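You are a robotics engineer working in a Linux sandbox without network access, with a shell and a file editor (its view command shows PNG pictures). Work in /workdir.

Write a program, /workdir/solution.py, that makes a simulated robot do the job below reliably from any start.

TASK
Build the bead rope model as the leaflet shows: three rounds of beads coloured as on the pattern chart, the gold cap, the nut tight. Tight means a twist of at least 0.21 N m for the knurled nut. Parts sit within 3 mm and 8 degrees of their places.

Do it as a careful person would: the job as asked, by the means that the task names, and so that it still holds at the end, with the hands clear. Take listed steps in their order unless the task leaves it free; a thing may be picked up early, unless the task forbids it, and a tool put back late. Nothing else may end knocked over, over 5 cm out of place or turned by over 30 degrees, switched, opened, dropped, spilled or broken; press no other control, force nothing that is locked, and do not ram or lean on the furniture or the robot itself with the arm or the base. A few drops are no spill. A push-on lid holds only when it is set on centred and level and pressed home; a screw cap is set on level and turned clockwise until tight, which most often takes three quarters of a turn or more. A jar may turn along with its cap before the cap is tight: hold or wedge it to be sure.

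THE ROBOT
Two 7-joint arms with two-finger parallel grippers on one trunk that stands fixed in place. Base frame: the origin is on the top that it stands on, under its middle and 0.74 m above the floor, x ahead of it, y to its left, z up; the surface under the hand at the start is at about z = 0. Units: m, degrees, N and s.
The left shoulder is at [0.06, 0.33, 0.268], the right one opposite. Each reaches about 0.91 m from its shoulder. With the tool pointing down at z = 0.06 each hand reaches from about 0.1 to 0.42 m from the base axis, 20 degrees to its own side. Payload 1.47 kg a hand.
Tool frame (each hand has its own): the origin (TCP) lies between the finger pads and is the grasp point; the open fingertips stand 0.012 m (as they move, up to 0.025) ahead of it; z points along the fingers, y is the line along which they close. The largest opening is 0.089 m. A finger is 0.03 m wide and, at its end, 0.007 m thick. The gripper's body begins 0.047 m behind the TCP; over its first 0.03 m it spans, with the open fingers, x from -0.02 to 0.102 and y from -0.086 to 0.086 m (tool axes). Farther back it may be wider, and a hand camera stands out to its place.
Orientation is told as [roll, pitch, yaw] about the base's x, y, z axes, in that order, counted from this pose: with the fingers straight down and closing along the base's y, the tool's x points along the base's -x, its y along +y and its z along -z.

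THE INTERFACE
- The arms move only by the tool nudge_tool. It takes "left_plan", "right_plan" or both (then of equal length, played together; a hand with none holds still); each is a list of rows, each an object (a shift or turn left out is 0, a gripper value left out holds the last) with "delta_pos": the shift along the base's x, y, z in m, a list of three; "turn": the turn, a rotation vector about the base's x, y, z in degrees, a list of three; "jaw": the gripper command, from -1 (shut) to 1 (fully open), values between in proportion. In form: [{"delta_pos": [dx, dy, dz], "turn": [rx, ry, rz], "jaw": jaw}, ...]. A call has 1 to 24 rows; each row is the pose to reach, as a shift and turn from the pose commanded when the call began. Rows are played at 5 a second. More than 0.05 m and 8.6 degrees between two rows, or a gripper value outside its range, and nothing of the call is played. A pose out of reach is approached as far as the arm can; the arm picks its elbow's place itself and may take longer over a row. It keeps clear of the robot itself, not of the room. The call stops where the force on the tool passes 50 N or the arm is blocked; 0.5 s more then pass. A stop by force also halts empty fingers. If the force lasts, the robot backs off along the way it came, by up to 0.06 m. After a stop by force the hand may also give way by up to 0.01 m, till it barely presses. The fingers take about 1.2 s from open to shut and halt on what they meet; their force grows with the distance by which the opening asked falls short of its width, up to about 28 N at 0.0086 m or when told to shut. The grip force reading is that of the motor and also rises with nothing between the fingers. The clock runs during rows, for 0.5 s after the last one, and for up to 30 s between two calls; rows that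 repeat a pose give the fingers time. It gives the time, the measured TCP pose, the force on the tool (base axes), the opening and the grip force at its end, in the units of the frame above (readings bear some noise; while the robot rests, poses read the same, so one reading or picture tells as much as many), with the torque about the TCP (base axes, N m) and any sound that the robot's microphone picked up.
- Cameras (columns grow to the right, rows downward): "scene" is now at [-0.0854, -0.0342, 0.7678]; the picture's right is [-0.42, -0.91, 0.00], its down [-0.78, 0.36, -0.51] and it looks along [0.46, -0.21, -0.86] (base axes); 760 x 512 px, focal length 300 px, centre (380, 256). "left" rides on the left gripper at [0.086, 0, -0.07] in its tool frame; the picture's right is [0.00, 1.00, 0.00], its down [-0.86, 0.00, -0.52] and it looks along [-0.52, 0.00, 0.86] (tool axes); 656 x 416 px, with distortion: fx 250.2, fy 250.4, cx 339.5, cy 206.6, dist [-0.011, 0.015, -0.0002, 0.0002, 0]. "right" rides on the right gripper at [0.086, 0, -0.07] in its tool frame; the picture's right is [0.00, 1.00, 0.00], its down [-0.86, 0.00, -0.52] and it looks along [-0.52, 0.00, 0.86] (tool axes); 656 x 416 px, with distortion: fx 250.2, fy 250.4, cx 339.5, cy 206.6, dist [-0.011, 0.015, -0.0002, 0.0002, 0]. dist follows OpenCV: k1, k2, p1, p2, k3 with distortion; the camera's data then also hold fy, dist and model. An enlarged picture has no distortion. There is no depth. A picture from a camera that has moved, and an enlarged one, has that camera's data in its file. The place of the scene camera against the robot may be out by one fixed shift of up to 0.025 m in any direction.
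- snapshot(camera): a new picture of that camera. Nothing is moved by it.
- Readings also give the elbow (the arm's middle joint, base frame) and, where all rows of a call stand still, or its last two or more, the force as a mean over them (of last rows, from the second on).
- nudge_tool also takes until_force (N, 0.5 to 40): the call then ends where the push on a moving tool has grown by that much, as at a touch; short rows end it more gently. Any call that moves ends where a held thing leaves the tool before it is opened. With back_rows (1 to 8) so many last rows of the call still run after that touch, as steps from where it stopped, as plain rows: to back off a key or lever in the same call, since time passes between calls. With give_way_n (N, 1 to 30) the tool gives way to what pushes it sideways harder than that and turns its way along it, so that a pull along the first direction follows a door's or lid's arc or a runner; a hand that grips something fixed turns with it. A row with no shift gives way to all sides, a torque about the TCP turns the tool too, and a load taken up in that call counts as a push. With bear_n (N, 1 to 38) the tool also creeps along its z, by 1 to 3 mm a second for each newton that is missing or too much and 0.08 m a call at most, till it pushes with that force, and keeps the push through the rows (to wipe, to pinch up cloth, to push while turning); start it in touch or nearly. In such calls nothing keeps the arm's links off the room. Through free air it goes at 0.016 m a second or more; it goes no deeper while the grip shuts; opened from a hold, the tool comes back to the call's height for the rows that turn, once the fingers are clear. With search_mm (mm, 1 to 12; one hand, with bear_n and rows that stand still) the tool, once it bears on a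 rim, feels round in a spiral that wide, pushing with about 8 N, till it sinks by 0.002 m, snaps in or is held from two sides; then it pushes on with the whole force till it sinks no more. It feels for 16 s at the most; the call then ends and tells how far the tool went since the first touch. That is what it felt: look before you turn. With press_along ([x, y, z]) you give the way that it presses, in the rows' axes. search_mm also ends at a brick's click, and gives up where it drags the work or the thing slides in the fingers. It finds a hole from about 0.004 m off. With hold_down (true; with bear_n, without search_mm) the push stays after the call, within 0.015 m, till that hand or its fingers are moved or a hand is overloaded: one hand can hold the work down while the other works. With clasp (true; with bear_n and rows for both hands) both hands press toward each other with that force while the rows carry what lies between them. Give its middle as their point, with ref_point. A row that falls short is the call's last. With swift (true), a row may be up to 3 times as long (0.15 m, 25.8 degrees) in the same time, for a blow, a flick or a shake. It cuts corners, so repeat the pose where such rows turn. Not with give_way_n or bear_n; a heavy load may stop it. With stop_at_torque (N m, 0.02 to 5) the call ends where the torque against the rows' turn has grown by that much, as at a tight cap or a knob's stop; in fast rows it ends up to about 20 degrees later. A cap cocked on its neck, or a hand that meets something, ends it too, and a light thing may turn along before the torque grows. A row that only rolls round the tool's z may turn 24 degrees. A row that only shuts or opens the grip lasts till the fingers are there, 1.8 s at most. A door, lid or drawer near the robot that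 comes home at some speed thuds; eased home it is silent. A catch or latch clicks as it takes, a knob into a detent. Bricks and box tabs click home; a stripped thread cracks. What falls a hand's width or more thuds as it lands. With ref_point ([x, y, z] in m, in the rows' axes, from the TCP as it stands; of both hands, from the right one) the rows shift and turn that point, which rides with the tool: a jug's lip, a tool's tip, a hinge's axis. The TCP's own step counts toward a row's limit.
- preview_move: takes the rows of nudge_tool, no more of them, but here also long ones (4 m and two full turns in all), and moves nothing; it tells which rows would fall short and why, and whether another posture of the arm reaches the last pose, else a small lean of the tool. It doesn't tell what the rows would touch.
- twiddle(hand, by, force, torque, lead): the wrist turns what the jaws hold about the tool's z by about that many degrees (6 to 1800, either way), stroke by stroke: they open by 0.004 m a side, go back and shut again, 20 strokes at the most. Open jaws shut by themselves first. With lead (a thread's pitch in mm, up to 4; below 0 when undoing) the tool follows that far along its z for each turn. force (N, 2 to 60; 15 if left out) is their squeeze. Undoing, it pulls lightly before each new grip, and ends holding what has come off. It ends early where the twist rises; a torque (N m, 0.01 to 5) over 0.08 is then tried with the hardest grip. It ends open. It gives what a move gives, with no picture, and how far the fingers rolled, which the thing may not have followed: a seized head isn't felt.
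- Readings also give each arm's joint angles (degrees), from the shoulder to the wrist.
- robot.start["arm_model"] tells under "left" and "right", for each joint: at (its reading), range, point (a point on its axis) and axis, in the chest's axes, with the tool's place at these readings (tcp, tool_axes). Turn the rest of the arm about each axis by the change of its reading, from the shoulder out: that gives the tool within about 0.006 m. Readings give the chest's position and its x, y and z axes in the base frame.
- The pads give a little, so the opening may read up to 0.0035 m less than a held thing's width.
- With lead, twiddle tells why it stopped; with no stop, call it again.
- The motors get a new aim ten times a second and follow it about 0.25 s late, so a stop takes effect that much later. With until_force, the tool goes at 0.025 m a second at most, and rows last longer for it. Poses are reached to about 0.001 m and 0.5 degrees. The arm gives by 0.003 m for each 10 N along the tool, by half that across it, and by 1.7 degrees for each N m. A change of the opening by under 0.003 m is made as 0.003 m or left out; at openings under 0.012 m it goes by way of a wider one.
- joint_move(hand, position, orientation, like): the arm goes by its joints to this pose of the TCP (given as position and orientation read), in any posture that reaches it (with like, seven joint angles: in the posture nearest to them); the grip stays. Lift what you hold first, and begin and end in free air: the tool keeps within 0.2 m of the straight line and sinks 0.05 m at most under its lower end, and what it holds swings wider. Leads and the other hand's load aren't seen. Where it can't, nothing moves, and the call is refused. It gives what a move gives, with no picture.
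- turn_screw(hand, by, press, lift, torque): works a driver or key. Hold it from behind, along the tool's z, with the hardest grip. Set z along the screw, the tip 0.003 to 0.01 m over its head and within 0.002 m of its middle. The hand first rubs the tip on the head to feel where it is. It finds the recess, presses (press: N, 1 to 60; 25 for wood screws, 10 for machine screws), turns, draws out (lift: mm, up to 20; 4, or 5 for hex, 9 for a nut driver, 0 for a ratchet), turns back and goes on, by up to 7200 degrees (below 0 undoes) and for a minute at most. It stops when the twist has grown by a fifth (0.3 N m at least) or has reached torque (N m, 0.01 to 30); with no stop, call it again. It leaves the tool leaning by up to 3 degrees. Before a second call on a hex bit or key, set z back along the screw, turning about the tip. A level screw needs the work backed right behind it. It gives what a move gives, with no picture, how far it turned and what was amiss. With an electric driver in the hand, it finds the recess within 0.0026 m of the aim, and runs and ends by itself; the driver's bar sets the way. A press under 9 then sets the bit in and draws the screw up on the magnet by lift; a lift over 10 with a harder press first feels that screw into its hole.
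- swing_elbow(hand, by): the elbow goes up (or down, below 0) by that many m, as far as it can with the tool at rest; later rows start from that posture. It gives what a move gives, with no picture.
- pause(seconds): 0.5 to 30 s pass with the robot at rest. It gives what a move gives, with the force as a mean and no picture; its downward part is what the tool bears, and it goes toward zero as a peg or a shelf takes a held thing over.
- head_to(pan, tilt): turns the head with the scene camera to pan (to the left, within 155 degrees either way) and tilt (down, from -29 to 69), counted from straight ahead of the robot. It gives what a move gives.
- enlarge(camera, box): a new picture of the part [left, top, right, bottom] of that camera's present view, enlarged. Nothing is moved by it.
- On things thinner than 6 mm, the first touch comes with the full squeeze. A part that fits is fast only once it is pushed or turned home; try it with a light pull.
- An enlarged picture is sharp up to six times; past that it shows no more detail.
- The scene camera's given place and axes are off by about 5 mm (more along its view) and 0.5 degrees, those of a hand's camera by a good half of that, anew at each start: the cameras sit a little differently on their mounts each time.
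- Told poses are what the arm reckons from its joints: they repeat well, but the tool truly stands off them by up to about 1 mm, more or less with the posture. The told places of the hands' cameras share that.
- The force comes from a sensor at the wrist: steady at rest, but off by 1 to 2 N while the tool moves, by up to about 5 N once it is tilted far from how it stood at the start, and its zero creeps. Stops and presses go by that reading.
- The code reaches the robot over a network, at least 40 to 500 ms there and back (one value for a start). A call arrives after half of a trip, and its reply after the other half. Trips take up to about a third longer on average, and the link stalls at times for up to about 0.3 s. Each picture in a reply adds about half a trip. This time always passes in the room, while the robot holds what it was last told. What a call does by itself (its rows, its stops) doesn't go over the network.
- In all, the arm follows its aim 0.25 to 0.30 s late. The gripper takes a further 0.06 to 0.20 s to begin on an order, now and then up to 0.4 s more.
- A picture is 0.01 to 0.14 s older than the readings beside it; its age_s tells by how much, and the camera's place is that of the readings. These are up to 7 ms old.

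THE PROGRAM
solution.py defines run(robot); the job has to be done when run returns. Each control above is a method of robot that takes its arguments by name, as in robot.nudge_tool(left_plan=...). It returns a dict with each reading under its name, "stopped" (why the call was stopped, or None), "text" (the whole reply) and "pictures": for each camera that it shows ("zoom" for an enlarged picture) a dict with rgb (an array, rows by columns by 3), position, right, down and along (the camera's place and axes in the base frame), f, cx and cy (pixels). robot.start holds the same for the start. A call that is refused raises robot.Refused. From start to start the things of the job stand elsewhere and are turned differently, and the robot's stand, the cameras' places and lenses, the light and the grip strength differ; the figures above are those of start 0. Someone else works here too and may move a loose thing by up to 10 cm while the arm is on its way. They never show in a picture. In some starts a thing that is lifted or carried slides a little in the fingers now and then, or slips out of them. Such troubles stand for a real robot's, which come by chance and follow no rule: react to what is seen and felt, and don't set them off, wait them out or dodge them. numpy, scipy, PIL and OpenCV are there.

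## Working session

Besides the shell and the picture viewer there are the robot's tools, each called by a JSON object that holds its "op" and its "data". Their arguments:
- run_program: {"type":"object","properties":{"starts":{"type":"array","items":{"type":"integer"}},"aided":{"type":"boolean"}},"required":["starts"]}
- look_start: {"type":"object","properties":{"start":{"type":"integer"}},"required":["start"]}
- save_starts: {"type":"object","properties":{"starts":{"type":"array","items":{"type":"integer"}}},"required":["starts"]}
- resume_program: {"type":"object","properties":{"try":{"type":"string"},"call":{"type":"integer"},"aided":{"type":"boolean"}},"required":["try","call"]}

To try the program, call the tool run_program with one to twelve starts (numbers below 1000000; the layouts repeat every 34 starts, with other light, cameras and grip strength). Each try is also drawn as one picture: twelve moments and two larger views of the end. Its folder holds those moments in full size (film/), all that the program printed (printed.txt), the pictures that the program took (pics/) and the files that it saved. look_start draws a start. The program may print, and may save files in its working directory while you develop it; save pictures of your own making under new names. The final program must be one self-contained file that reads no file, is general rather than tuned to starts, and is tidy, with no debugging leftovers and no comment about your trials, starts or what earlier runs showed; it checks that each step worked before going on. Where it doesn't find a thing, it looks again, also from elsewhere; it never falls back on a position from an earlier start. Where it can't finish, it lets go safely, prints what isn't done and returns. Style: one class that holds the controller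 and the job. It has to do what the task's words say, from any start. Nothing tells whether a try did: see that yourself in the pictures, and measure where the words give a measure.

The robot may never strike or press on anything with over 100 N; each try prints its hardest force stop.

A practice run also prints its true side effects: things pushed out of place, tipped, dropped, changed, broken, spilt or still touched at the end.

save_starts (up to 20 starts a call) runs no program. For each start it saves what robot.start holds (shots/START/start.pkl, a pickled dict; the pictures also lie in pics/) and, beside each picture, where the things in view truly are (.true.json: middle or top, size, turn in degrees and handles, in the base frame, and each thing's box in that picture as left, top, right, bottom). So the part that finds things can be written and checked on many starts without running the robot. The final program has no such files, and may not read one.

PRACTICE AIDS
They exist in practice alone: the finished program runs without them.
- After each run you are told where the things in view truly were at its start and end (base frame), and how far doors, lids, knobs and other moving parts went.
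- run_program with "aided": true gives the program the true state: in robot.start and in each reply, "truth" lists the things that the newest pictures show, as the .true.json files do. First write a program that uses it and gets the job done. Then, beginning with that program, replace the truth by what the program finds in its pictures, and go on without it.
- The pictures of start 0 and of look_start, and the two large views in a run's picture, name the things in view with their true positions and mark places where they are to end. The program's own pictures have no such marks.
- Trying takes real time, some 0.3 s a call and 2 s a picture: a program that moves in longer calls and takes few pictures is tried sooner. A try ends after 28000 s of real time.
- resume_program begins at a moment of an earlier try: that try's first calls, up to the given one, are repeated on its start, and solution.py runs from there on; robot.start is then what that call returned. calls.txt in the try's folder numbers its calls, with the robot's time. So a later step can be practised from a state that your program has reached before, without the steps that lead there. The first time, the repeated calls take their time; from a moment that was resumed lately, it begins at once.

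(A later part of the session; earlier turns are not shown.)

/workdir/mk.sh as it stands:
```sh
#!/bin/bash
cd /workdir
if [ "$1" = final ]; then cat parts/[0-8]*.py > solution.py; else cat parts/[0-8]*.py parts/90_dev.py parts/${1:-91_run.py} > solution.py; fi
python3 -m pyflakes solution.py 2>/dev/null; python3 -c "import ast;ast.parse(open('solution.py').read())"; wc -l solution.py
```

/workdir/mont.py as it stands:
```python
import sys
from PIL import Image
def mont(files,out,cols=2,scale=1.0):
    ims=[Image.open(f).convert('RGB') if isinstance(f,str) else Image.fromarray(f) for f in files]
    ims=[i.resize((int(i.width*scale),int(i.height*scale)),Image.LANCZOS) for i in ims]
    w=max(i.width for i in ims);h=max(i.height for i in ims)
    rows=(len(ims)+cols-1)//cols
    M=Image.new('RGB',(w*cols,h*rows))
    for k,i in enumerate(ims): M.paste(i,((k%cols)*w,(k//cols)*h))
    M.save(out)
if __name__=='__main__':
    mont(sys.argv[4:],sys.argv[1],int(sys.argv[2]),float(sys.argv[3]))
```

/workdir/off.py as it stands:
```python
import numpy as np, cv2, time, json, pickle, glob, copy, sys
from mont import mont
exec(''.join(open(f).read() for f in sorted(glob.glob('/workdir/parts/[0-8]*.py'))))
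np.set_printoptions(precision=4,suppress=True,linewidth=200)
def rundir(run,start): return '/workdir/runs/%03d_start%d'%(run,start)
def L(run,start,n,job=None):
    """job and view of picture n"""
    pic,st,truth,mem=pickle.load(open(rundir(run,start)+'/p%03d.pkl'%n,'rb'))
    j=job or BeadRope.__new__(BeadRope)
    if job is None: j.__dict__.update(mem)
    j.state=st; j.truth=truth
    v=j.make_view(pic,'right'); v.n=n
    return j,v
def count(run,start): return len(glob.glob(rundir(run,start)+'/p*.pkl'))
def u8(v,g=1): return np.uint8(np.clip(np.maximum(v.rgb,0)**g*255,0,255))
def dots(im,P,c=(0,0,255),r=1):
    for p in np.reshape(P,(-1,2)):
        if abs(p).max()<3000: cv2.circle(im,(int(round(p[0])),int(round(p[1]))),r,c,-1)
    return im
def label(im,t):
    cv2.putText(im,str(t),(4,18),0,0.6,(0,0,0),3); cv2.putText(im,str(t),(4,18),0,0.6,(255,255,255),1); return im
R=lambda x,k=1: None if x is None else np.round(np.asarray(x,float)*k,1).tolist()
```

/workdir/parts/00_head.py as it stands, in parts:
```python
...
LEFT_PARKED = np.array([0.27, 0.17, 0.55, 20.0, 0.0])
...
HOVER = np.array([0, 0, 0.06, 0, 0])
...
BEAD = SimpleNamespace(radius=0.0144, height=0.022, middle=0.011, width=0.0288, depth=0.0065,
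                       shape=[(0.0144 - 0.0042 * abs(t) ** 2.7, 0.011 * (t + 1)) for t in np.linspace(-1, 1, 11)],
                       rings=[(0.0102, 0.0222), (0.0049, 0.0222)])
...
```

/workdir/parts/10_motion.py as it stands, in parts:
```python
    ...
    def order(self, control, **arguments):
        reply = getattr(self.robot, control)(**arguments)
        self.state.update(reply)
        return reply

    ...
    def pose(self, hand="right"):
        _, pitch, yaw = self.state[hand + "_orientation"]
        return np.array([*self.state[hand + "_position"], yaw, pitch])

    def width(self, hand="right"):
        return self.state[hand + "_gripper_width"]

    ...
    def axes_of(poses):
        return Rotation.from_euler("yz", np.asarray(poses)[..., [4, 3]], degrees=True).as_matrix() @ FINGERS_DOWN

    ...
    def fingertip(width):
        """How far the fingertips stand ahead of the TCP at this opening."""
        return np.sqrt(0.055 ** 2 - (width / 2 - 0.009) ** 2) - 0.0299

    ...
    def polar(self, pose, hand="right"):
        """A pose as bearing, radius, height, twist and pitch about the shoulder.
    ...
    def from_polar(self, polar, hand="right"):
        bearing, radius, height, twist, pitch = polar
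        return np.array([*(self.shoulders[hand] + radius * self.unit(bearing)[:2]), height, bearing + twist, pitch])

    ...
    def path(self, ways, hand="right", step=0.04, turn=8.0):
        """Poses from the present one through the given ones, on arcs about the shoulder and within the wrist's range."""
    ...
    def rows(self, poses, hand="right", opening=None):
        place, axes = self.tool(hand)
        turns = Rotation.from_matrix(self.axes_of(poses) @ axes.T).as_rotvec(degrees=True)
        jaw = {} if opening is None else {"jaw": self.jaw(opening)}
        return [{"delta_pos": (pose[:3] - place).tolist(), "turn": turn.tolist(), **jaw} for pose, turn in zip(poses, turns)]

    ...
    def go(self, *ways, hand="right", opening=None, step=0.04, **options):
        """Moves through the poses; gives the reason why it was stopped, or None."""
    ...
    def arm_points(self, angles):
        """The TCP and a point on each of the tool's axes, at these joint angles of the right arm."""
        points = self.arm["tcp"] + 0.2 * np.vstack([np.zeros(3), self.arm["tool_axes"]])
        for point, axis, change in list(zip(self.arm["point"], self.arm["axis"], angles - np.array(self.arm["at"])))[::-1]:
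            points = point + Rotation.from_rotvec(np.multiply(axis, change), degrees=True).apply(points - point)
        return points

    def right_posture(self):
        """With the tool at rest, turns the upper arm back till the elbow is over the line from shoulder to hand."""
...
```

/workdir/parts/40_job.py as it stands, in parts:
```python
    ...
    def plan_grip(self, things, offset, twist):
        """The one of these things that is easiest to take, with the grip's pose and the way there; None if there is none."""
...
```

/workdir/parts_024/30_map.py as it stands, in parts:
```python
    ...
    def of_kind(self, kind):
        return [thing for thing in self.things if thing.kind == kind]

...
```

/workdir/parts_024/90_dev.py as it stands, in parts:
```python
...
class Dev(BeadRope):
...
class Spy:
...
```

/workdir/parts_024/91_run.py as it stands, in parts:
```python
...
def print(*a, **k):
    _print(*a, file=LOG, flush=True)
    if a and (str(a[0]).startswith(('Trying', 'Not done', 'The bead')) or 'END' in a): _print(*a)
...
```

View /workdir/v/a.png

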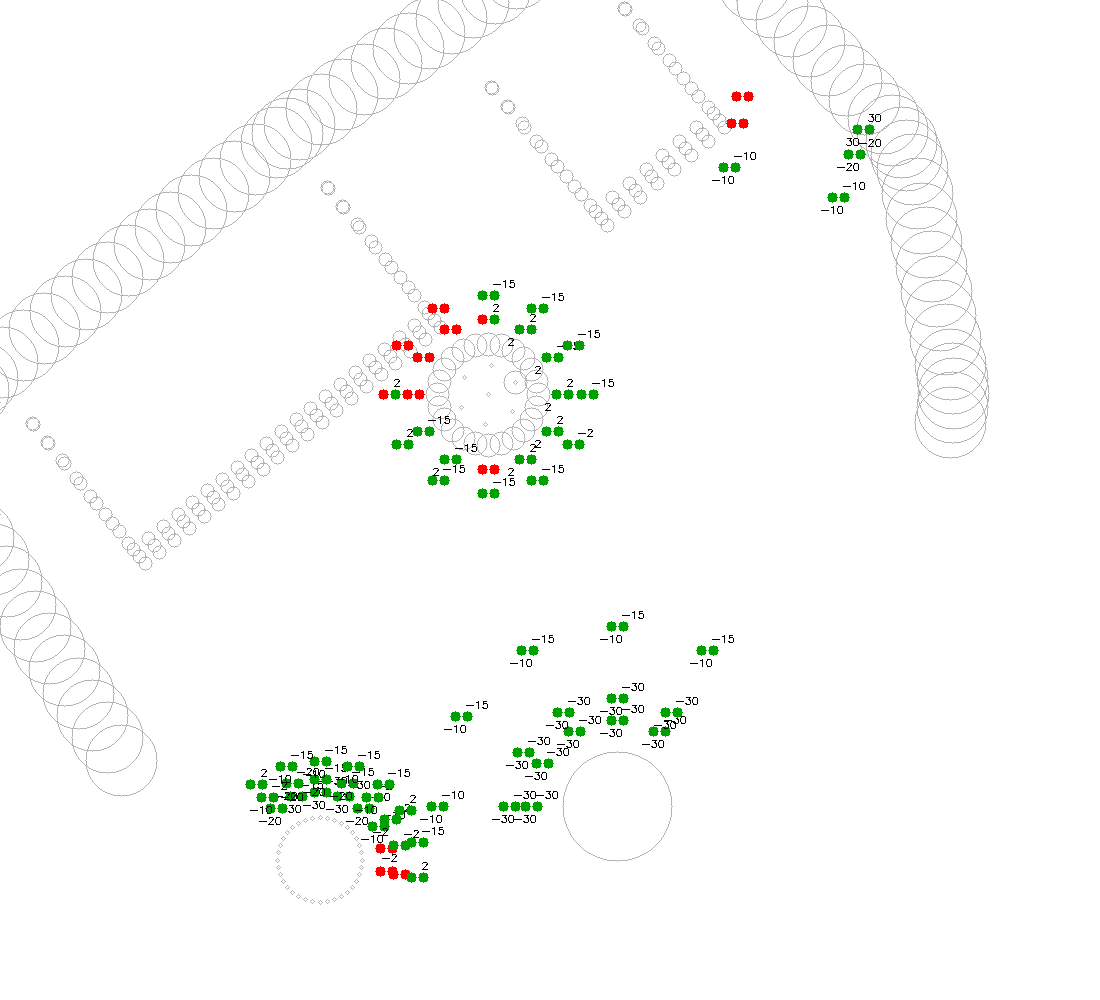

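```bash
cd /workdir; ./mk.sh
```

```text
1630 solution.py
```

{"op": "run_program", "data": {"starts": [7,11,17,3,19,13,10,18], "aided": true}}

```text
start 7: the program ran to its end; ended at 1166 s after 871 calls; force stops 0; side effects: none; picture: runs/026_start7/film.png
truly, at the start (base frame, m): pin stand middle [0.459, -0.252, 0.068], turned -46.0 degrees; pink model bead middle [0.442, -0.48, 0.011], turned -101.0 degrees; yellow model bead middle [0.69, -0.467, 0.011], turned -159.0 degrees; teal model bead middle [0.557, -0.414, 0.011], turned 154.0 degrees; pink model bead middle [0.53, -0.174, 0.011], turned -41.0 degrees; yellow model bead middle [0.244, 0.093, 0.011], turned 116.0 degrees; teal model bead middle [0.651, -0.396, 0.011], turned -69.0 degrees; teal model bead middle [0.491, -0.403, 0.011], turned 73.0 degrees; pink model bead middle [0.592, -0.202, 0.011], turned 81.0 degrees; yellow model bead middle [0.273, 0.031, 0.011], turned 110.0 degrees; teal model bead middle [0.374, -0.189, 0.011], turned -60.0 degrees; pink model bead middle [0.222, -0.295, 0.011], turned 112.0 degrees; yellow model bead middle [0.287, -0.225, 0.011], turned 108.0 degrees; yellow model bead middle [0.53, -0.346, 0.011], turned -51.0 degrees; teal model bead middle [0.356, -0.354, 0.011], turned -127.0 degrees; pink model bead middle [0.579, -0.299, 0.011], turned 108.0 degrees
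truly, at the end (base frame, m): pin stand middle [0.459, -0.252, 0.068], turned -46.0 degrees; pink model bead middle [0.467, -0.22, 0.081], turned -54.0 degrees; yellow model bead middle [0.45, -0.283, 0.059], turned -142.0 degrees; teal model bead middle [0.482, -0.275, 0.059], turned -165.0 degrees; pink model bead middle [0.49, -0.244, 0.059], turned -56.0 degrees; yellow model bead middle [0.435, -0.228, 0.081], turned 78.0 degrees; teal model bead middle [0.49, -0.244, 0.081], turned -47.0 degrees; teal model bead middle [0.468, -0.22, 0.037], turned 96.0 degrees; pink model bead middle [0.436, -0.229, 0.037], turned 103.0 degrees; teal model bead middle [0.436, -0.228, 0.059], turned -64.0 degrees; yellow model bead middle [0.427, -0.259, 0.037], turned -61.0 degrees; teal model bead middle [0.449, -0.284, 0.037], turned -90.0 degrees; pink model bead middle [0.482, -0.276, 0.037], turned 123.0 degrees; yellow model bead middle [0.468, -0.221, 0.059], turned 58.0 degrees; teal model bead middle [0.427, -0.26, 0.081], turned -82.0 degrees; pink model bead middle [0.426, -0.26, 0.059], turned -128.0 degrees
The bead rope model is built and its nut is tight.
1165.8 END 892 s real, calls 871 [3, 3, 3, 3, 3, 3] True True True [18.0, 26.0, 24.0, 48.0, 11.0, 19.0, 28.0]

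start 11: the program ran to its end; ended at 1101 s after 817 calls; force stops 0; side effects: none; picture: runs/026_start11/film.png
truly, at the start (base frame, m): pin stand middle [0.481, -0.252, 0.068], turned -135.0 degrees; pink model bead middle [0.263, -0.23, 0.011], turned 96.0 degrees; yellow model bead middle [0.414, -0.398, 0.011], turned -11.0 degrees; teal model bead middle [0.653, -0.498, 0.011], turned -52.0 degrees; pink model bead middle [0.321, -0.201, 0.011], turned -26.0 degrees; yellow model bead middle [0.216, -0.077, 0.011], turned 55.0 degrees; teal model bead middle [0.276, -0.444, 0.011], turned 23.0 degrees; teal model bead middle [0.227, -0.164, 0.011], turned -18.0 degrees; pink model bead middle [0.336, -0.416, 0.011], turned 81.0 degrees; yellow model bead middle [0.153, -0.046, 0.011], turned 173.0 degrees; teal model bead middle [0.155, -0.127, 0.011], turned -81.0 degrees; pink model bead middle [0.202, -0.356, 0.011], turned -140.0 degrees; yellow model bead middle [0.614, -0.194, 0.011], turned -114.0 degrees; yellow model bead middle [0.361, -0.3, 0.011], turned -8.0 degrees; teal model bead middle [0.219, 0.019, 0.011], turned -81.0 degrees; pink model bead middle [0.492, -0.511, 0.011], turned 119.0 degrees
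truly, at the end (base frame, m): pin stand middle [0.481, -0.252, 0.068], turned -135.0 degrees; pink model bead middle [0.457, -0.276, 0.059], turned 103.0 degrees; yellow model bead middle [0.503, -0.228, 0.037], turned 36.0 degrees; teal model bead middle [0.449, -0.245, 0.059], turned -6.0 degrees; pink model bead middle [0.512, -0.26, 0.037], turned -38.0 degrees; teal model bead middle [0.513, -0.26, 0.059], turned 78.0 degrees; teal model bead middle [0.489, -0.284, 0.037], turned -51.0 degrees; pink model bead middle [0.45, -0.244, 0.037], turned 128.0 degrees; yellow model bead middle [0.512, -0.261, 0.081], turned 152.0 degrees; pink model bead middle [0.49, -0.284, 0.081], turned -102.0 degrees; yellow model bead middle [0.489, -0.284, 0.059], turned -97.0 degrees; yellow model bead middle [0.458, -0.276, 0.037], turned 36.0 degrees; teal model bead middle [0.503, -0.229, 0.081], turned -149.0 degrees; pink model bead middle [0.503, -0.229, 0.059], turned 154.0 degrees; teal model bead middle [0.472, -0.22, 0.037], turned -137.0 degrees; pink model bead middle [0.472, -0.221, 0.081], turned -147.0 degrees
Trying again: a part slipped out of the fingers
The bead rope model is built and its nut is tight.
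1100.7 END 819 s real, calls 817 [3, 3, 3, 3, 3, 3] True True True [14.0, 22.0, 32.0, 21.0, 32.0, 39.0]

start 17: the program ran to its end; ended at 962 s after 613 calls; force stops 0; side effects: none; picture: runs/026_start17/film.png
truly, at the start (base frame, m): pin stand middle [0.517, -0.187, 0.068], turned 55.0 degrees; pink model bead middle [0.39, -0.258, 0.011], turned 65.0 degrees; yellow model bead middle [0.593, -0.437, 0.011], turned -55.0 degrees; teal model bead middle [0.735, -0.539, 0.011], turned -36.0 degrees; pink model bead middle [0.235, -0.292, 0.011], turned -5.0 degrees; yellow model bead middle [0.434, -0.091, 0.011], turned 164.0 degrees; teal model bead middle [0.638, -0.358, 0.011], turned 81.0 degrees; teal model bead middle [0.517, -0.581, 0.011], turned -133.0 degrees; pink model bead middle [0.402, -0.374, 0.011], turned 91.0 degrees; yellow model bead middle [0.139, -0.004, 0.011], turned 104.0 degrees; teal model bead middle [0.158, -0.33, 0.011], turned 30.0 degrees; pink model bead middle [0.168, -0.184, 0.011], turned 142.0 degrees; yellow model bead middle [0.462, -0.404, 0.011], turned -79.0 degrees; yellow model bead middle [0.629, -0.495, 0.011], turned 121.0 degrees; teal model bead middle [0.205, -0.141, 0.011], turned -69.0 degrees; pink model bead middle [0.311, -0.156, 0.011], turned 2.0 degrees
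truly, at the end (base frame, m): pin stand middle [0.517, -0.187, 0.068], turned 55.0 degrees; pink model bead middle [0.532, -0.217, 0.037], turned 83.0 degrees; yellow model bead middle [0.537, -0.159, 0.059], turned -18.0 degrees; teal model bead middle [0.484, -0.184, 0.081], turned -168.0 degrees; pink model bead middle [0.537, -0.16, 0.081], turned -142.0 degrees; yellow model bead middle [0.485, -0.184, 0.037], turned 173.0 degrees; teal model bead middle [0.537, -0.159, 0.037], turned 131.0 degrees; teal model bead middle [0.504, -0.157, 0.059], turned -74.0 degrees; pink model bead middle [0.485, -0.184, 0.059], turned 131.0 degrees; yellow model bead middle [0.139, -0.004, 0.011], turned 104.0 degrees; teal model bead middle [0.158, -0.33, 0.011], turned 30.0 degrees; pink model bead middle [0.168, -0.184, 0.011], turned 142.0 degrees; yellow model bead middle [0.55, -0.19, 0.037], turned -12.0 degrees; yellow model bead middle [0.498, -0.214, 0.059], turned 168.0 degrees; teal model bead middle [0.532, -0.217, 0.059], turned -135.0 degrees; pink model bead middle [0.504, -0.158, 0.037], turned 3.0 degrees
Trying again: no teal part was found within reach
Trying again: no teal part was found within reach
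Not done: round 3 of the beads, the gold cap, the nut on the rod, the nut tight
 962.2 END 407 s real, calls 613 [3, 2, 3, 2, 3, 2] False False False []

start 3: the program ran to its end; ended at 1426 s after 809 calls; force stops 0; side effects: none; picture: runs/026_start3/film.png
truly, at the start (base frame, m): pin stand middle [0.391, -0.193, 0.068], turned -130.0 degrees; pink model bead middle [0.536, -0.608, 0.011], turned 179.0 degrees; yellow model bead middle [0.344, -0.311, 0.011], turned -127.0 degrees; teal model bead middle [0.467, -0.464, 0.011], turned -17.0 degrees; pink model bead middle [0.214, -0.154, 0.011], turned 135.0 degrees; yellow model bead middle [0.168, -0.223, 0.011], turned 157.0 degrees; teal model bead middle [0.497, -0.293, 0.011], turned -131.0 degrees; teal model bead middle [0.384, -0.572, 0.011], turned 64.0 degrees; pink model bead middle [0.647, -0.491, 0.011], turned -167.0 degrees; yellow model bead middle [0.435, -0.321, 0.011], turned -172.0 degrees; teal model bead middle [0.193, -0.339, 0.011], turned 119.0 degrees; pink model bead middle [0.271, -0.098, 0.011], turned 20.0 degrees; yellow model bead middle [0.477, -0.382, 0.011], turned -143.0 degrees; yellow model bead middle [0.396, -0.432, 0.011], turned 160.0 degrees; teal model bead middle [0.206, 0.024, 0.011], turned -131.0 degrees; pink model bead middle [0.555, -0.453, 0.011], turned 66.0 degrees
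truly, at the end (base frame, m): pin stand middle [0.391, -0.193, 0.068], turned -131.0 degrees; pink model bead middle [0.37, -0.218, 0.081], turned -130.0 degrees; yellow model bead middle [0.359, -0.187, 0.037], turned -80.0 degrees; teal model bead middle [0.379, -0.162, 0.059], turned 50.0 degrees; pink model bead middle [0.359, -0.188, 0.059], turned 130.0 degrees; yellow model bead middle [0.379, -0.162, 0.081], turned 136.0 degrees; teal model bead middle [0.413, -0.168, 0.037], turned -108.0 degrees; teal model bead middle [0.358, -0.188, 0.081], turned 149.0 degrees; pink model bead middle [0.412, -0.168, 0.081], turned -152.0 degrees; yellow model bead middle [0.424, -0.199, 0.037], turned -123.0 degrees; teal model bead middle [0.423, -0.199, 0.081], turned 155.0 degrees; pink model bead middle [0.379, -0.162, 0.037], turned 4.0 degrees; yellow model bead middle [0.412, -0.168, 0.059], turned -107.0 degrees; yellow model bead middle [0.37, -0.218, 0.059], turned -153.0 degrees; pink model bead middle [0.423, -0.199, 0.059], turned 103.0 degrees; yellow model bead middle [0.402, -0.224, 0.081], turned 58.0 degrees
The bead rope model is built and its nut is tight.
1425.5 END 862 s real, calls 809 [3, 3, 3, 3, 3, 3] True True True [14.0, 21.0, 36.0, 52.0, 29.0]

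start 19: the program ran to its end; ended at 1270 s after 793 calls; force stops 0; side effects: none; picture: runs/026_start19/film.png
truly, at the start (base frame, m): pin stand middle [0.404, -0.062, 0.068], turned -50.0 degrees; pink model bead middle [0.455, -0.17, 0.011], turned -97.0 degrees; yellow model bead middle [0.396, -0.546, 0.011], turned -66.0 degrees; teal model bead middle [0.535, -0.554, 0.011], turned 60.0 degrees; pink model bead middle [0.06, -0.23, 0.011], turned -49.0 degrees; yellow model bead middle [0.245, 0.0, 0.011], turned -128.0 degrees; teal model bead middle [0.304, -0.227, 0.011], turned -93.0 degrees; teal model bead middle [0.561, -0.303, 0.011], turned 114.0 degrees; pink model bead middle [0.478, -0.401, 0.011], turned -47.0 degrees; yellow model bead middle [0.255, -0.079, 0.011], turned 94.0 degrees; teal model bead middle [0.427, -0.319, 0.011], turned 163.0 degrees; pink model bead middle [0.138, -0.165, 0.011], turned -123.0 degrees; yellow model bead middle [0.482, -0.237, 0.011], turned -41.0 degrees; yellow model bead middle [0.27, -0.282, 0.011], turned 113.0 degrees; teal model bead middle [0.33, -0.161, 0.011], turned -146.0 degrees; pink model bead middle [0.575, -0.418, 0.011], turned 138.0 degrees
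truly, at the end (base frame, m): pin stand middle [0.404, -0.062, 0.068], turned -50.0 degrees; pink model bead middle [0.424, -0.087, 0.037], turned -70.0 degrees; yellow model bead middle [0.382, -0.037, 0.081], turned 18.0 degrees; teal model bead middle [0.371, -0.068, 0.081], turned 130.0 degrees; pink model bead middle [0.391, -0.093, 0.081], turned -125.0 degrees; yellow model bead middle [0.435, -0.056, 0.037], turned -154.0 degrees; teal model bead middle [0.414, -0.031, 0.037], turned -67.0 degrees; teal model bead middle [0.435, -0.056, 0.081], turned -150.0 degrees; pink model bead middle [0.383, -0.037, 0.037], turned 29.0 degrees; yellow model bead middle [0.372, -0.068, 0.037], turned 83.0 degrees; teal model bead middle [0.383, -0.037, 0.059], turned -155.0 degrees; pink model bead middle [0.414, -0.03, 0.081], turned 55.0 degrees; yellow model bead middle [0.414, -0.03, 0.059], turned -9.0 degrees; yellow model bead middle [0.424, -0.087, 0.081], turned 111.0 degrees; teal model bead middle [0.392, -0.092, 0.037], turned -137.0 degrees; pink model bead middle [0.372, -0.068, 0.059], turned -156.0 degrees
The bead rope model is built and its nut is tight.
1270.0 END 885 s real, calls 793 [3, 3, 3, 3, 3, 3] True True True [14.0, 25.0, 38.0, 42.0, 48.0]

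start 13: the program ran to its end; ended at 1130 s after 840 calls; force stops 0; side effects: none; picture: runs/026_start13/film.png
truly, at the start (base frame, m): pin stand middle [0.358, -0.162, 0.068], turned 35.0 degrees; pink model bead middle [0.406, -0.327, 0.011], turned 111.0 degrees; yellow model bead middle [0.208, -0.268, 0.011], turned 36.0 degrees; teal model bead middle [0.508, -0.334, 0.011], turned 19.0 degrees; pink model bead middle [0.152, 0.009, 0.011], turned -56.0 degrees; yellow model bead middle [0.099, -0.156, 0.011], turned -45.0 degrees; teal model bead middle [0.618, -0.408, 0.011], turned -112.0 degrees; teal model bead middle [0.5, -0.405, 0.011], turned -53.0 degrees; pink model bead middle [0.561, -0.179, 0.011], turned -26.0 degrees; yellow model bead middle [0.384, -0.012, 0.011], turned 7.0 degrees; teal model bead middle [0.179, -0.166, 0.011], turned 124.0 degrees; pink model bead middle [0.422, -0.446, 0.011], turned -3.0 degrees; yellow model bead middle [0.487, -0.206, 0.011], turned 37.0 degrees; yellow model bead middle [0.561, -0.5, 0.011], turned -154.0 degrees; teal model bead middle [0.252, 0.132, 0.011], turned -126.0 degrees; pink model bead middle [0.123, -0.099, 0.011], turned -102.0 degrees
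truly, at the end (base frame, m): pin stand middle [0.358, -0.161, 0.068], turned 35.0 degrees; pink model bead middle [0.388, -0.176, 0.037], turned 156.0 degrees; yellow model bead middle [0.327, -0.149, 0.081], turned 17.0 degrees; teal model bead middle [0.355, -0.128, 0.037], turned 88.0 degrees; pink model bead middle [0.354, -0.129, 0.081], turned -103.0 degrees; yellow model bead middle [0.387, -0.175, 0.081], turned 39.0 degrees; teal model bead middle [0.328, -0.148, 0.059], turned -58.0 degrees; teal model bead middle [0.361, -0.193, 0.037], turned 3.0 degrees; pink model bead middle [0.328, -0.149, 0.037], turned -10.0 degrees; yellow model bead middle [0.385, -0.143, 0.037], turned 15.0 degrees; teal model bead middle [0.384, -0.143, 0.081], turned 101.0 degrees; pink model bead middle [0.36, -0.194, 0.081], turned 49.0 degrees; yellow model bead middle [0.331, -0.18, 0.037], turned 50.0 degrees; yellow model bead middle [0.361, -0.194, 0.059], turned -94.0 degrees; teal model bead middle [0.387, -0.175, 0.059], turned -135.0 degrees; pink model bead middle [0.384, -0.142, 0.059], turned -117.0 degrees
Trying again: a part slipped out of the fingers
Trying again: a part slipped out of the fingers
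The bead rope model is built and its nut is tight.
1129.6 END 832 s real, calls 840 [3, 3, 3, 3, 3, 3] True True True [14.0, 23.0, 31.0, 51.0, 20.0, 15.0, 34.0]

start 10: the program ran to its end; ended at 1539 s after 1020 calls; force stops 0; side effects: none; picture: runs/026_start10/film.png
truly, at the start (base frame, m): pin stand middle [0.388, -0.226, 0.068], turned -44.0 degrees; pink model bead middle [0.514, -0.651, 0.011], turned 92.0 degrees; yellow model bead middle [0.552, -0.225, 0.011], turned 70.0 degrees; teal model bead middle [0.772, -0.509, 0.011], turned 159.0 degrees; pink model bead middle [0.307, -0.008, 0.011], turned -21.0 degrees; yellow model bead middle [0.429, -0.077, 0.011], turned 117.0 degrees; teal model bead middle [0.429, -0.439, 0.011], turned -166.0 degrees; teal model bead middle [0.529, -0.477, 0.011], turned -124.0 degrees; pink model bead middle [0.454, -0.36, 0.011], turned 37.0 degrees; yellow model bead middle [0.173, -0.365, 0.011], turned 163.0 degrees; teal model bead middle [0.197, -0.059, 0.011], turned 82.0 degrees; pink model bead middle [0.3, -0.37, 0.011], turned -86.0 degrees; yellow model bead middle [0.541, -0.582, 0.011], turned -169.0 degrees; yellow model bead middle [0.287, -0.303, 0.011], turned -17.0 degrees; teal model bead middle [0.234, 0.038, 0.011], turned -85.0 degrees; pink model bead middle [0.373, -0.606, 0.011], turned -85.0 degrees
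truly, at the end (base frame, m): pin stand middle [0.388, -0.226, 0.068], turned -44.0 degrees; pink model bead middle [0.396, -0.195, 0.081], turned 161.0 degrees; yellow model bead middle [0.419, -0.217, 0.037], turned 123.0 degrees; teal model bead middle [0.357, -0.236, 0.081], turned 16.0 degrees; pink model bead middle [0.356, -0.235, 0.059], turned -60.0 degrees; yellow model bead middle [0.38, -0.258, 0.059], turned 137.0 degrees; teal model bead middle [0.396, -0.195, 0.037], turned -122.0 degrees; teal model bead middle [0.364, -0.204, 0.059], turned -74.0 degrees; pink model bead middle [0.413, -0.249, 0.037], turned 64.0 degrees; yellow model bead middle [0.363, -0.204, 0.081], turned -150.0 degrees; pink model bead middle [0.364, -0.204, 0.037], turned -53.0 degrees; yellow model bead middle [0.396, -0.194, 0.059], turned -83.0 degrees; yellow model bead middle [0.356, -0.236, 0.037], turned -6.0 degrees; teal model bead middle [0.412, -0.25, 0.059], turned -120.0 degrees; yellow model bead middle [0.411, -0.249, 0.081], turned 114.0 degrees; teal model bead middle [0.42, -0.218, 0.081], turned 24.0 degrees
Trying again: a part slipped out of the fingers
The bead rope model is built and its nut is tight.
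1539.1 END 957 s real, calls 1020 [3, 3, 3, 3, 3, 3] True True True [16.0, 23.0, 32.0, 53.0, 35.0]

start 18: the program ran to its end; ended at 1534 s after 914 calls; force stops 0; side effects: none; picture: runs/026_start18/film.png
truly, at the start (base frame, m): pin stand middle [0.416, -0.228, 0.068], turned -138.0 degrees; pink model bead middle [0.658, -0.355, 0.011], turned -130.0 degrees; yellow model bead middle [0.615, -0.502, 0.011], turned 144.0 degrees; teal model bead middle [0.48, -0.406, 0.011], turned -33.0 degrees; pink model bead middle [0.269, -0.264, 0.011], turned -91.0 degrees; yellow model bead middle [0.252, 0.01, 0.011], turned -110.0 degrees; teal model bead middle [0.595, -0.606, 0.011], turned 166.0 degrees; teal model bead middle [0.35, -0.381, 0.011], turned -77.0 degrees; pink model bead middle [0.582, -0.333, 0.011], turned 94.0 degrees; yellow model bead middle [0.179, -0.055, 0.011], turned 42.0 degrees; teal model bead middle [0.533, -0.297, 0.011], turned 150.0 degrees; pink model bead middle [0.246, -0.183, 0.011], turned 72.0 degrees; yellow model bead middle [0.2, -0.306, 0.011], turned 48.0 degrees; yellow model bead middle [0.529, -0.181, 0.011], turned -15.0 degrees; teal model bead middle [0.089, -0.118, 0.011], turned 150.0 degrees; pink model bead middle [0.186, -0.114, 0.011], turned -41.0 degrees
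truly, at the end (base frame, m): pin stand middle [0.416, -0.228, 0.068], turned -138.0 degrees; pink model bead middle [0.422, -0.26, 0.081], turned -109.0 degrees; yellow model bead middle [0.422, -0.261, 0.059], turned -166.0 degrees; teal model bead middle [0.447, -0.237, 0.059], turned 32.0 degrees; pink model bead middle [0.447, -0.238, 0.037], turned -100.0 degrees; yellow model bead middle [0.44, -0.206, 0.037], turned -137.0 degrees; teal model bead middle [0.385, -0.218, 0.059], turned -130.0 degrees; teal model bead middle [0.422, -0.26, 0.037], turned -36.0 degrees; pink model bead middle [0.44, -0.206, 0.059], turned 108.0 degrees; yellow model bead middle [0.41, -0.195, 0.059], turned 24.0 degrees; teal model bead middle [0.409, -0.196, 0.037], turned 175.0 degrees; pink model bead middle [0.385, -0.218, 0.037], turned 53.0 degrees; yellow model bead middle [0.385, -0.218, 0.081], turned 51.0 degrees; yellow model bead middle [0.392, -0.25, 0.037], turned -30.0 degrees; teal model bead middle [0.391, -0.25, 0.081], turned -30.0 degrees; pink model bead middle [0.408, -0.196, 0.081], turned -61.0 degrees
The bead rope model is built and its nut is tight.
1533.7 END 1041 s real, calls 914 [3, 3, 3, 3, 3, 3] True True True [10.0, 20.0, 31.0, 20.0, 28.0, 6.0, 16.0, 21.0, 11.0, 17.0, 22.0, 14.0, 19.0, 24.0, 16.0, 22.0, 26.0]
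```

```bash
cd /workdir; grep -n "in_reach\|plan_grip ('teal\|Trying\|REPLY\|NONE\|LEFT\|unwind" runs/026_start17/log.txt | cut -c1-260 | tail -50; cat parts/94_exp.py; cat runs/025_start17/printed.txt | cut -c1-300 | head -70
```

```text
19: 114.0 c72 p21 plan_grip ('teal', [637.9, -356.0], [180.0, 0.0], [0.19, 0.19], np.float64(-0.005))
63: 309.8 c200 p45 plan_grip ('teal', [291.4, -48.3], [20.3, 0.0], [0.19, 0.19], np.float64(-0.005))
74: 363.2 c234 p51 plan_grip ('teal', [203.8, -141.8], [130.9, 0.0], [0.19, 0.19], np.float64(-0.005))
118: 558.9 c364 p75 plan_grip ('teal', [518.2, -580.0], [259.5, 0.0], [0.19, 0.19], np.float64(-0.005))
162: 767.4 c496 p99 plan_grip ('teal', [735.2, -537.8], [330.1, -10.0], [0.19, 0.19], np.float64(-0.005))
173: 830.2 c533 p105 plan_grip ('teal', [157.8, -329.4], [180.0, -30.0], [0.19, 0.19], np.float64(-0.005))
174: 834.8 c537 p106 in_reach ([0.3, 180.0, -30.0], 103.4)
176: 834.8 c537 p106 plan_grip ('teal', [159.0, -329.4], [151.5, -30.0], [0.19, 0.19], np.float64(-0.005))
177: 839.0 c541 p107 in_reach ([-1.2, 151.5, -30.0], 103.8)
179: 839.0 c541 p107 plan_grip ('teal', [159.0, -329.1], [208.5, -30.0], [0.19, 0.19], np.float64(-0.005))
180: 844.0 c545 p108 in_reach ([2.0, 208.5, -30.0], 103.8)
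182: 844.0 c545 p108 plan_grip ('teal', [157.9, -329.3], [17.9, 50.0], [0.19, 0.19], np.float64(-0.005))
183: 856.2 c552 p109 in_reach ([2.6, 17.9, 50.0], 109.3)
185: 856.2 c552 p109 plan_grip ('teal', [156.6, -330.1], [333.2, 50.0], [0.19, 0.19], np.float64(-0.005))
186: 868.4 c555 p109 right_posture ('LEFT', [79.9, -78.9, -64.5, 138.3, -44.0, 103.4, -103.8])
187: 868.4 c557 p110 in_reach ([-3.3, 333.2, 50.0], 107.1)
189: 868.4 c557 p110 plan_grip NONE
190:Trying again: no teal part was found within reach
191: 877.8 c561 p111 unwind (5, [517.4, -186.2, -65.3])
193: 877.8 c561 p111 plan_grip ('teal', [157.0, -329.8], [180.0, -30.0], [0.36, 0.19], np.float64(-0.005))
194: 883.8 c565 p112 in_reach ([0.1, 180.0, -30.0], 102.6)
196: 883.8 c565 p112 plan_grip ('teal', [158.3, -329.2], [151.6, -30.0], [0.19, 0.19], np.float64(-0.005))
197: 887.9 c569 p113 in_reach ([-1.1, 151.6, -30.0], 103.2)
199: 887.9 c569 p113 plan_grip ('teal', [157.3, -328.9], [208.4, -30.0], [0.19, 0.19], np.float64(-0.005))
200: 893.0 c573 p114 in_reach ([2.2, 208.4, -30.0], 102.2)
202: 893.0 c573 p114 plan_grip ('teal', [157.4, -329.2], [17.8, 50.0], [0.19, 0.19], np.float64(-0.005))
203: 907.1 c581 p115 in_reach ([2.6, 17.8, 50.0], 108.8)
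205: 907.1 c581 p115 plan_grip ('teal', [156.8, -330.1], [333.2, 50.0], [0.19, 0.19], np.float64(-0.005))
206: 919.2 c584 p115 right_posture ('LEFT', [80.1, -79.4, -64.6, 138.0, -44.2, 103.7, -103.6])
207: 919.2 c586 p116 in_reach ([-3.3, 333.2, 50.0], 107.3)
209: 919.2 c586 p116 plan_grip NONE
210:Trying again: no teal part was found within reach
211: 928.7 c590 p117 unwind (5, [517.4, -186.2, -65.3])
213: 928.7 c590 p117 plan_grip ('teal', [156.8, -330.2], [180.0, -30.0], [0.36, 0.19], np.float64(-0.005))
214: 934.7 c594 p118 in_reach ([-0.1, 180.0, -30.0], 102.4)
216: 934.7 c594 p118 plan_grip ('teal', [158.5, -329.6], [151.5, -30.0], [0.19, 0.19], np.float64(-0.005))
217: 938.9 c598 p119 in_reach ([-1.3, 151.5, -30.0], 103.4)
219: 938.9 c598 p119 plan_grip ('teal', [159.1, -328.6], [208.5, -30.0], [0.19, 0.19], np.float64(-0.005))
220: 943.7 c602 p120 in_reach ([2.4, 208.5, -30.0], 104.0)
222: 943.7 c602 p120 plan_grip ('teal', [156.7, -329.5], [17.8, 50.0], [0.19, 0.19], np.float64(-0.005))
223: 957.7 c610 p121 in_reach ([2.4, 17.8, 50.0], 108.1)
def run(robot):
    spy = Spy(robot); j = spy.job = Dev(spy)
    j.go(LEFT_PARKED, hand='left')
    why = {}
    for tw, pitches in ((180, (-20, -25, -30, -35, -40, -50)), (140, (-30, -40, -50)), (30, (30, 40, 50, 60)), (320, (40, 50, 60))):
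        j.go(j.from_polar([0, 0.3, 0.24, tw, 0])); j.right_posture()
        for p in pitches:
            j.go(j.from_polar([0, 0.27, 0.19, tw, np.clip(p, -20, 20)])); j.right_posture()
            line = ''
            for r in (0.08, 0.09, 0.1, 0.11, 0.12, 0.14, 0.16):
                pose = np.array([0, 0, 0, tw, p], float)
                pose[:3] = np.array([0.06 + r, -0.33, 0.011]) - j.axes_of(pose) @ [-0.005 * np.sign(p), 0, j.fingertip(BEAD.width) - 0.005]
                poses = j.path([pose + HOVER, pose], step=0.15, turn=35)
                rows = j.rows(poses, opening=0.044)
                t = robot.preview_move(right_plan=rows)['text']
                ok = 'every row is in reach' in t
                line += ' ok ' if ok else ' -- '
                if not ok: why[(tw, p)] = (r, t[:330])
            print('Trying', tw, p, line, why.get((tw, p), ''))
Trying 180 -20  --  --  ok  ok  ok  ok  ok  (0.09, "right hand would fall short: row 3 (row 3: the arm would meet the robot's body; short by 0.043 m and 0.0 degrees; no clear posture reaches the last pose from here; it does with the tool turned by [-10.0, 11.0, 4.0] degrees about the base axes)")
Trying 180 -25  --  ok  ok  ok  ok  ok  ok  (0.08, "right hand would fall short: row 3 (row 3: the arm would meet the robot's body; short by 0.057 m and 0.0 degrees; no clear posture reaches the last pose from here; it does with the tool turned by [-10.0, 11.0, 4.0] degrees about the base axes)")
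Trying 180 -30  --  ok  ok  ok  ok  ok  ok  (0.08, "right hand would fall short: row 3 (row 3: the arm would meet the robot's body; short by 0.053 m and 0.0 degrees; another posture of the arm reaches the last pose)")
Trying 180 -35  ok  ok  ok  ok  ok  ok  ok  
Trying 180 -40  ok  ok  ok  ok  ok  ok  ok  
Trying 180 -50  ok  ok  ok  ok  ok  ok  ok  
Trying 140 -30  --  --  --  --  --  ok  ok  (0.12, "right hand would fall short: row 3 (row 3: the arm would meet the robot's body; short by 0.043 m and 0.0 degrees; another posture of the arm reaches the last pose)")
Trying 140 -40  --  --  --  --  ok  ok  ok  (0.11, "right hand would fall short: row 2, 3 (row 2: the arm would meet the robot's body; short by 0.006 m and 1.0 degrees; no clear posture reaches the last pose from here; it does with the tool turned by [-9.0, 7.0, 10.0] degrees about the base axes)")
Trying 140 -50  --  --  --  --  ok  ok  ok  (0.11, "right hand would fall short: row 3 (row 3: the arm would meet the robot's body; short by 0.061 m and 0.0 degrees; another posture of the arm reaches the last pose)")
Trying 30 30  --  --  --  --  ok  ok  ok  (0.11, "right hand would fall short: row 2, 3 (row 2: the arm would meet the robot's body; short by 0.004 m and 0.0 degrees; no clear posture reaches the last pose from here; it does with the tool turned by [-13.0, 5.0, 5.0] degrees about the base axes)")
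Trying 30 40  --  --  --  ok  ok  ok  ok  (0.1, "right hand would fall short: row 2, 3 (row 2: the arm would meet the robot's body; short by 0.004 m and 0.0 degrees; no clear posture reaches the last pose from here; it does with the tool turned by [2.0, 13.0, -7.0] degrees about the base axes)")
Trying 30 50  --  --  --  ok  ok  ok  ok  (0.1, "right hand would fall short: row 3 (row 3: the arm would meet the robot's body; short by 0.06 m and 0.0 degrees; another posture of the arm reaches the last pose)")
Trying 30 60  --  --  ok  ok  ok  ok  ok  (0.09, 'right hand would fall short: row 2, 3 (row 2: joint 7 at its end (1 is at the shoulder); short by 0.011 m and 2.0 degrees; no clear posture reaches the last pose from here; it does with the tool turned by [-1.0, 12.0, -9.0] degrees about the base axe
Trying 320 40  --  --  --  --  ok  ok  ok  (0.11, "right hand would fall short: row 2, 3 (row 2: the arm would meet the robot's body; short by 0.006 m and 1.0 degrees; no clear posture reaches the last pose from here; it does with the tool turned by [-9.0, 7.0, 10.0] degrees about the base axes)")
Trying 320 50  --  --  --  --  ok  ok  ok  (0.11, "right hand would fall short: row 3 (row 3: the arm would meet the robot's body; short by 0.061 m and 0.0 degrees; another posture of the arm reaches the last pose)")
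Trying 320 60  --  --  --  ok  ok  ok  ok  (0.1, "right hand would fall short: row 2, 3 (row 2: the arm would meet the robot's body; short by 0.007 m and 1.0 degrees; no clear posture reaches the last pose from here; it does with the tool turned by [-6.0, 5.0, 13.0] degrees about the base axes)")
```

```bash
cd /workdir; ls runs/026_start17 | grep -v pkl; sed -n 530,540p runs/026_start17/calls.txt | cut -c1-600; python3 - <<'E'
from off import *
for n in (106,107,108,112,118):
    j,v=L(26,17,n); print(n,j.polar(j.pose()),j.state['right_joint angles'],j.state['right_elbow'],j.width(),j.state['right_orientation'], j.failed_grips[-1:] )
print(j.shoulders, j.arm['point'], j.arm['range'])
j,v=L(26,17,106); t=j.of_kind('teal')[0]; r=j.plan_grip([t],0.005,180); P=j.path([r[1]+HOVER,r[1]],step=0.15,turn=35); print(P); print(j.rows(P))
E
```

```text
calls.txt
end.mem
film
film.png
log.txt
pics
printed.txt
solution.py
530 827.0 s nudge_tool
531 828.7 s nudge_tool
532 830.2 s pause
533 830.6 s enlarge
534 832.7 s nudge_tool
535 834.8 s nudge_tool
536 835.2 s snapshot
537 835.9 s preview_move
538 837.2 s nudge_tool
539 839.0 s nudge_tool
540 839.4 s snapshot
106 [  0.3822   0.2698   0.1901 179.8178 -20.    ] [15.3, -20.4, -14.0, 141.4, -3.7, 78.5, 4.2] [0.0111, -0.357, 0.56] 0.044 [-0.2, -20.0, -179.8] []
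107 [ -1.2928   0.2704   0.1902 151.6928 -19.9   ] [9.0, -22.2, -15.2, 143.0, 2.6, 76.6, 24.3] [-0.001, -0.354, 0.5592] 0.044 [0.1, -19.9, 150.4] [array([  0.1634,  -0.3294,   0.0307, 180.337 , -30.    ])]
108 [  1.9771   0.2696   0.1895 208.6229 -20.    ] [19.9, -21.7, -10.8, 142.9, -10.9, 77.7, -15.9] [0.0061, -0.3599, 0.5589] 0.044 [-0.1, -20.0, -149.4] [array([  0.1638,  -0.3321,   0.0307, 150.3691, -30.    ])]
112 [  0.0846   0.2708   0.19   180.2154 -20.1   ] [-15.6, -20.2, 14.6, 141.1, 4.0, 78.6, -4.5] [0.012, -0.303, 0.5609] 0.044 [0.0, -20.1, -179.7] []
118 [ -0.1275   0.2697   0.1899 179.9275 -20.    ] [-14.9, -20.3, 13.7, 141.3, 3.9, 78.5, -4.2] [0.0109, -0.304, 0.561] 0.044 [0.0, -20.0, 179.8] []
{'left': array([0.06, 0.33]), 'right': array([ 0.06, -0.33])} [[0.06, -0.33, 0.0], [0.06, -0.33, 0.0], [-0.0117, -0.2285, 0.2654], [0.0257, -0.2584, 0.2869], [0.29, -0.4877, 0.3159], [0.29, -0.4877, 0.3159], [0.3463, -0.5389, 0.2189]] [[-175.0, 175.0], [-116.0, 118.0], [-175.0, 175.0], [-3.0, 181.0], [-175.0, 175.0], [-95.0, 178.0], [-175.0, 175.0]]
[[  0.2466  -0.3288   0.1404 180.2685 -25.    ]
 [  0.1634  -0.3294   0.0907 180.337  -30.    ]
 [  0.1634  -0.3294   0.0307 180.337  -30.    ]]
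[{'delta_pos': [-0.08319245988996438, -0.0006287897146144972, -0.04971151039309679], 'turn': [-0.20527416632374043, 4.999198454545408, 0.14499521496882284]}, {'delta_pos': [-0.16638536170559767, -0.0011918132340828502, -0.09942302078619361], 'turn': [-0.22834794465056746, 9.99903493551361, 0.2212385978883997]}, {'delta_pos': [-0.16638536170559767, -0.0011918132340828502, -0.1594230207861936], 'turn': [-0.22834794465056746, 9.99903493551361, 0.2212385978883997]}]
```

```bash
cd /workdir; cat > parts/94_exp.py <<'E'
def run(robot):
    spy = Spy(robot); j = spy.job = Dev(spy)
    j.go(LEFT_PARKED, hand='left')
    def posture(third):
        angles = np.array(j.state["right_joint angles"], float)
        place, orientation, wanted = j.state["right_position"], j.state["right_orientation"], j.arm_points(angles)
        others = least_squares(lambda rest: (j.arm_points(np.insert(rest, 2, third)) - wanted).ravel(), np.delete(angles, 2))
        j.order("joint_move", hand="right", position=place, orientation=orientation, like=np.insert(others.x, 2, third).tolist())
    j.go(j.from_polar([0, 0.3, 0.24, 180, 0]), opening=0.044); j.right_posture()
    j.go(j.from_polar([0, 0.27, 0.19, 180, -20]))
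    for third in (-14, -7, -3, 0, 3, 7, 14):
        posture(third); why = ''
        line = ''
        for p in (-25, -30, -35):
            line += ' | %d' % p
            for r in (0.08, 0.085, 0.09, 0.098, 0.11, 0.12):
                pose = np.array([0, 0, 0, 180, p], float)
                pose[:3] = np.array([0.06 + r, -0.33, 0.011]) - j.axes_of(pose) @ [-0.005 * np.sign(p), 0, j.fingertip(BEAD.width) - 0.005]
                poses = j.path([pose + HOVER, pose], step=0.15, turn=35)
                res = ''
                for op in (None, 0.044):
                    t = robot.preview_move(right_plan=j.rows(poses, opening=op))['text']
                    ok = 'every row is in reach' in t
                    res += '+' if ok else '-'
                    if not ok: why = t[:230]
                line += ' ' + res
        print('Trying', third, j.state['right_joint angles'], line, why)
E
./mk.sh 94_exp.py
```

```text
1620 solution.py
```

{"op": "run_program", "data": {"starts": [17], "aided": true}}

```text
start 17: the program ran to its end; ended at 127 s after 263 calls; force stops 0; side effects: none; picture: runs/027_start17/film.png
truly, at the start (base frame, m): pin stand middle [0.517, -0.187, 0.068], turned 55.0 degrees; pink model bead middle [0.39, -0.258, 0.011], turned 65.0 degrees; yellow model bead middle [0.593, -0.437, 0.011], turned -55.0 degrees; teal model bead middle [0.735, -0.539, 0.011], turned -36.0 degrees; pink model bead middle [0.235, -0.292, 0.011], turned -5.0 degrees; yellow model bead middle [0.434, -0.091, 0.011], turned 164.0 degrees; teal model bead middle [0.638, -0.358, 0.011], turned 81.0 degrees; teal model bead middle [0.517, -0.581, 0.011], turned -133.0 degrees; pink model bead middle [0.402, -0.374, 0.011], turned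 91.0 degrees; yellow model bead middle [0.139, -0.004, 0.011], turned 104.0 degrees; teal model bead middle [0.158, -0.33, 0.011], turned 30.0 degrees; pink model bead middle [0.168, -0.184, 0.011], turned 142.0 degrees; yellow model bead middle [0.462, -0.404, 0.011], turned -79.0 degrees; yellow model bead middle [0.629, -0.495, 0.011], turned 121.0 degrees; teal model bead middle [0.205, -0.141, 0.011], turned -69.0 degrees; pink model bead middle [0.311, -0.156, 0.011], turned 2.0 degrees
truly, at the end (base frame, m): pin stand middle [0.517, -0.187, 0.068], turned 55.0 degrees; pink model bead middle [0.39, -0.258, 0.011], turned 65.0 degrees; yellow model bead middle [0.593, -0.437, 0.011], turned -55.0 degrees; teal model bead middle [0.735, -0.539, 0.011], turned -36.0 degrees; pink model bead middle [0.235, -0.292, 0.011], turned -5.0 degrees; yellow model bead middle [0.434, -0.091, 0.011], turned 164.0 degrees; teal model bead middle [0.638, -0.358, 0.011], turned 81.0 degrees; teal model bead middle [0.517, -0.581, 0.011], turned -133.0 degrees; pink model bead middle [0.402, -0.374, 0.011], turned 91.0 degrees; yellow model bead middle [0.139, -0.004, 0.011], turned 104.0 degrees; teal model bead middle [0.158, -0.33, 0.011], turned 30.0 degrees; pink model bead middle [0.168, -0.184, 0.011], turned 142.0 degrees; yellow model bead middle [0.462, -0.404, 0.011], turned -79.0 degrees; yellow model bead middle [0.629, -0.495, 0.011], turned 121.0 degrees; teal model bead middle [0.205, -0.141, 0.011], turned -69.0 degrees; pink model bead middle [0.311, -0.156, 0.011], turned 2.0 degrees
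Trying -14 [13.9, -20.1, -13.0, 141.2, -3.6, 78.6, 3.9]  | -25 -- -- -- -- ++ ++ | -30 -- -- -- -- ++ ++ | -35 -- -- -- -- ++ ++ right hand would fall short: row 3 (row 3: the arm would meet the robot's body; short by 0.045 m and 0.0 degrees; another posture of the arm reaches the last pose)
Trying -7 [9.2, -19.8, -8.6, 141.2, -2.3, 78.5, 2.5]  | -25 -- -- -- -- ++ ++ | -30 -- -- -- -- ++ ++ | -35 -- -- -- -- ++ ++ right hand would fall short: row 3 (row 3: the arm would meet the robot's body; short by 0.056 m and 0.0 degrees; another posture of the arm reaches the last pose)
Trying -3 [3.8, -19.6, -3.6, 141.2, -0.9, 78.4, 1.0]  | -25 -- -- -- -- ++ ++ | -30 -- -- -- -- ++ ++ | -35 -- -- -- -- ++ ++ right hand would fall short: row 3 (row 3: the arm would meet the robot's body; short by 0.053 m and 0.0 degrees; another posture of the arm reaches the last pose)
Trying 0 [1.2, -19.6, -1.2, 141.2, -0.3, 78.4, 0.3]  | -25 -- -- -- -- ++ ++ | -30 -- -- -- -- ++ ++ | -35 -- -- -- -- ++ ++ right hand would fall short: row 3 (row 3: the arm would meet the robot's body; short by 0.053 m and 0.0 degrees; another posture of the arm reaches the last pose)
Trying 3 [-1.4, -19.6, 1.3, 141.2, 0.4, 78.4, -0.4]  | -25 -- -- -- -- ++ ++ | -30 -- -- -- -- ++ ++ | -35 -- -- -- -- ++ ++ right hand would fall short: row 3 (row 3: the arm would meet the robot's body; short by 0.054 m and 0.0 degrees; another posture of the arm reaches the last pose)
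Trying 7 [-7.2, -19.7, 6.6, 141.2, 1.9, 78.5, -2.0]  | -25 -- -- -- -- ++ ++ | -30 -- -- -- -- ++ ++ | -35 -- -- -- -- ++ ++ right hand would fall short: row 3 (row 3: the arm would meet the robot's body; short by 0.054 m and 0.0 degrees; another posture of the arm reaches the last pose)
Trying 14 [-14.7, -20.1, 13.6, 141.1, 3.8, 78.6, -4.1]  | -25 -- -- -- -- ++ ++ | -30 -- -- -- -- ++ ++ | -35 -- -- -- -- ++ ++ right hand would fall short: row 3 (row 3: the arm would meet the robot's body; short by 0.054 m and 0.0 degrees; another posture of the arm reaches the last pose)
```

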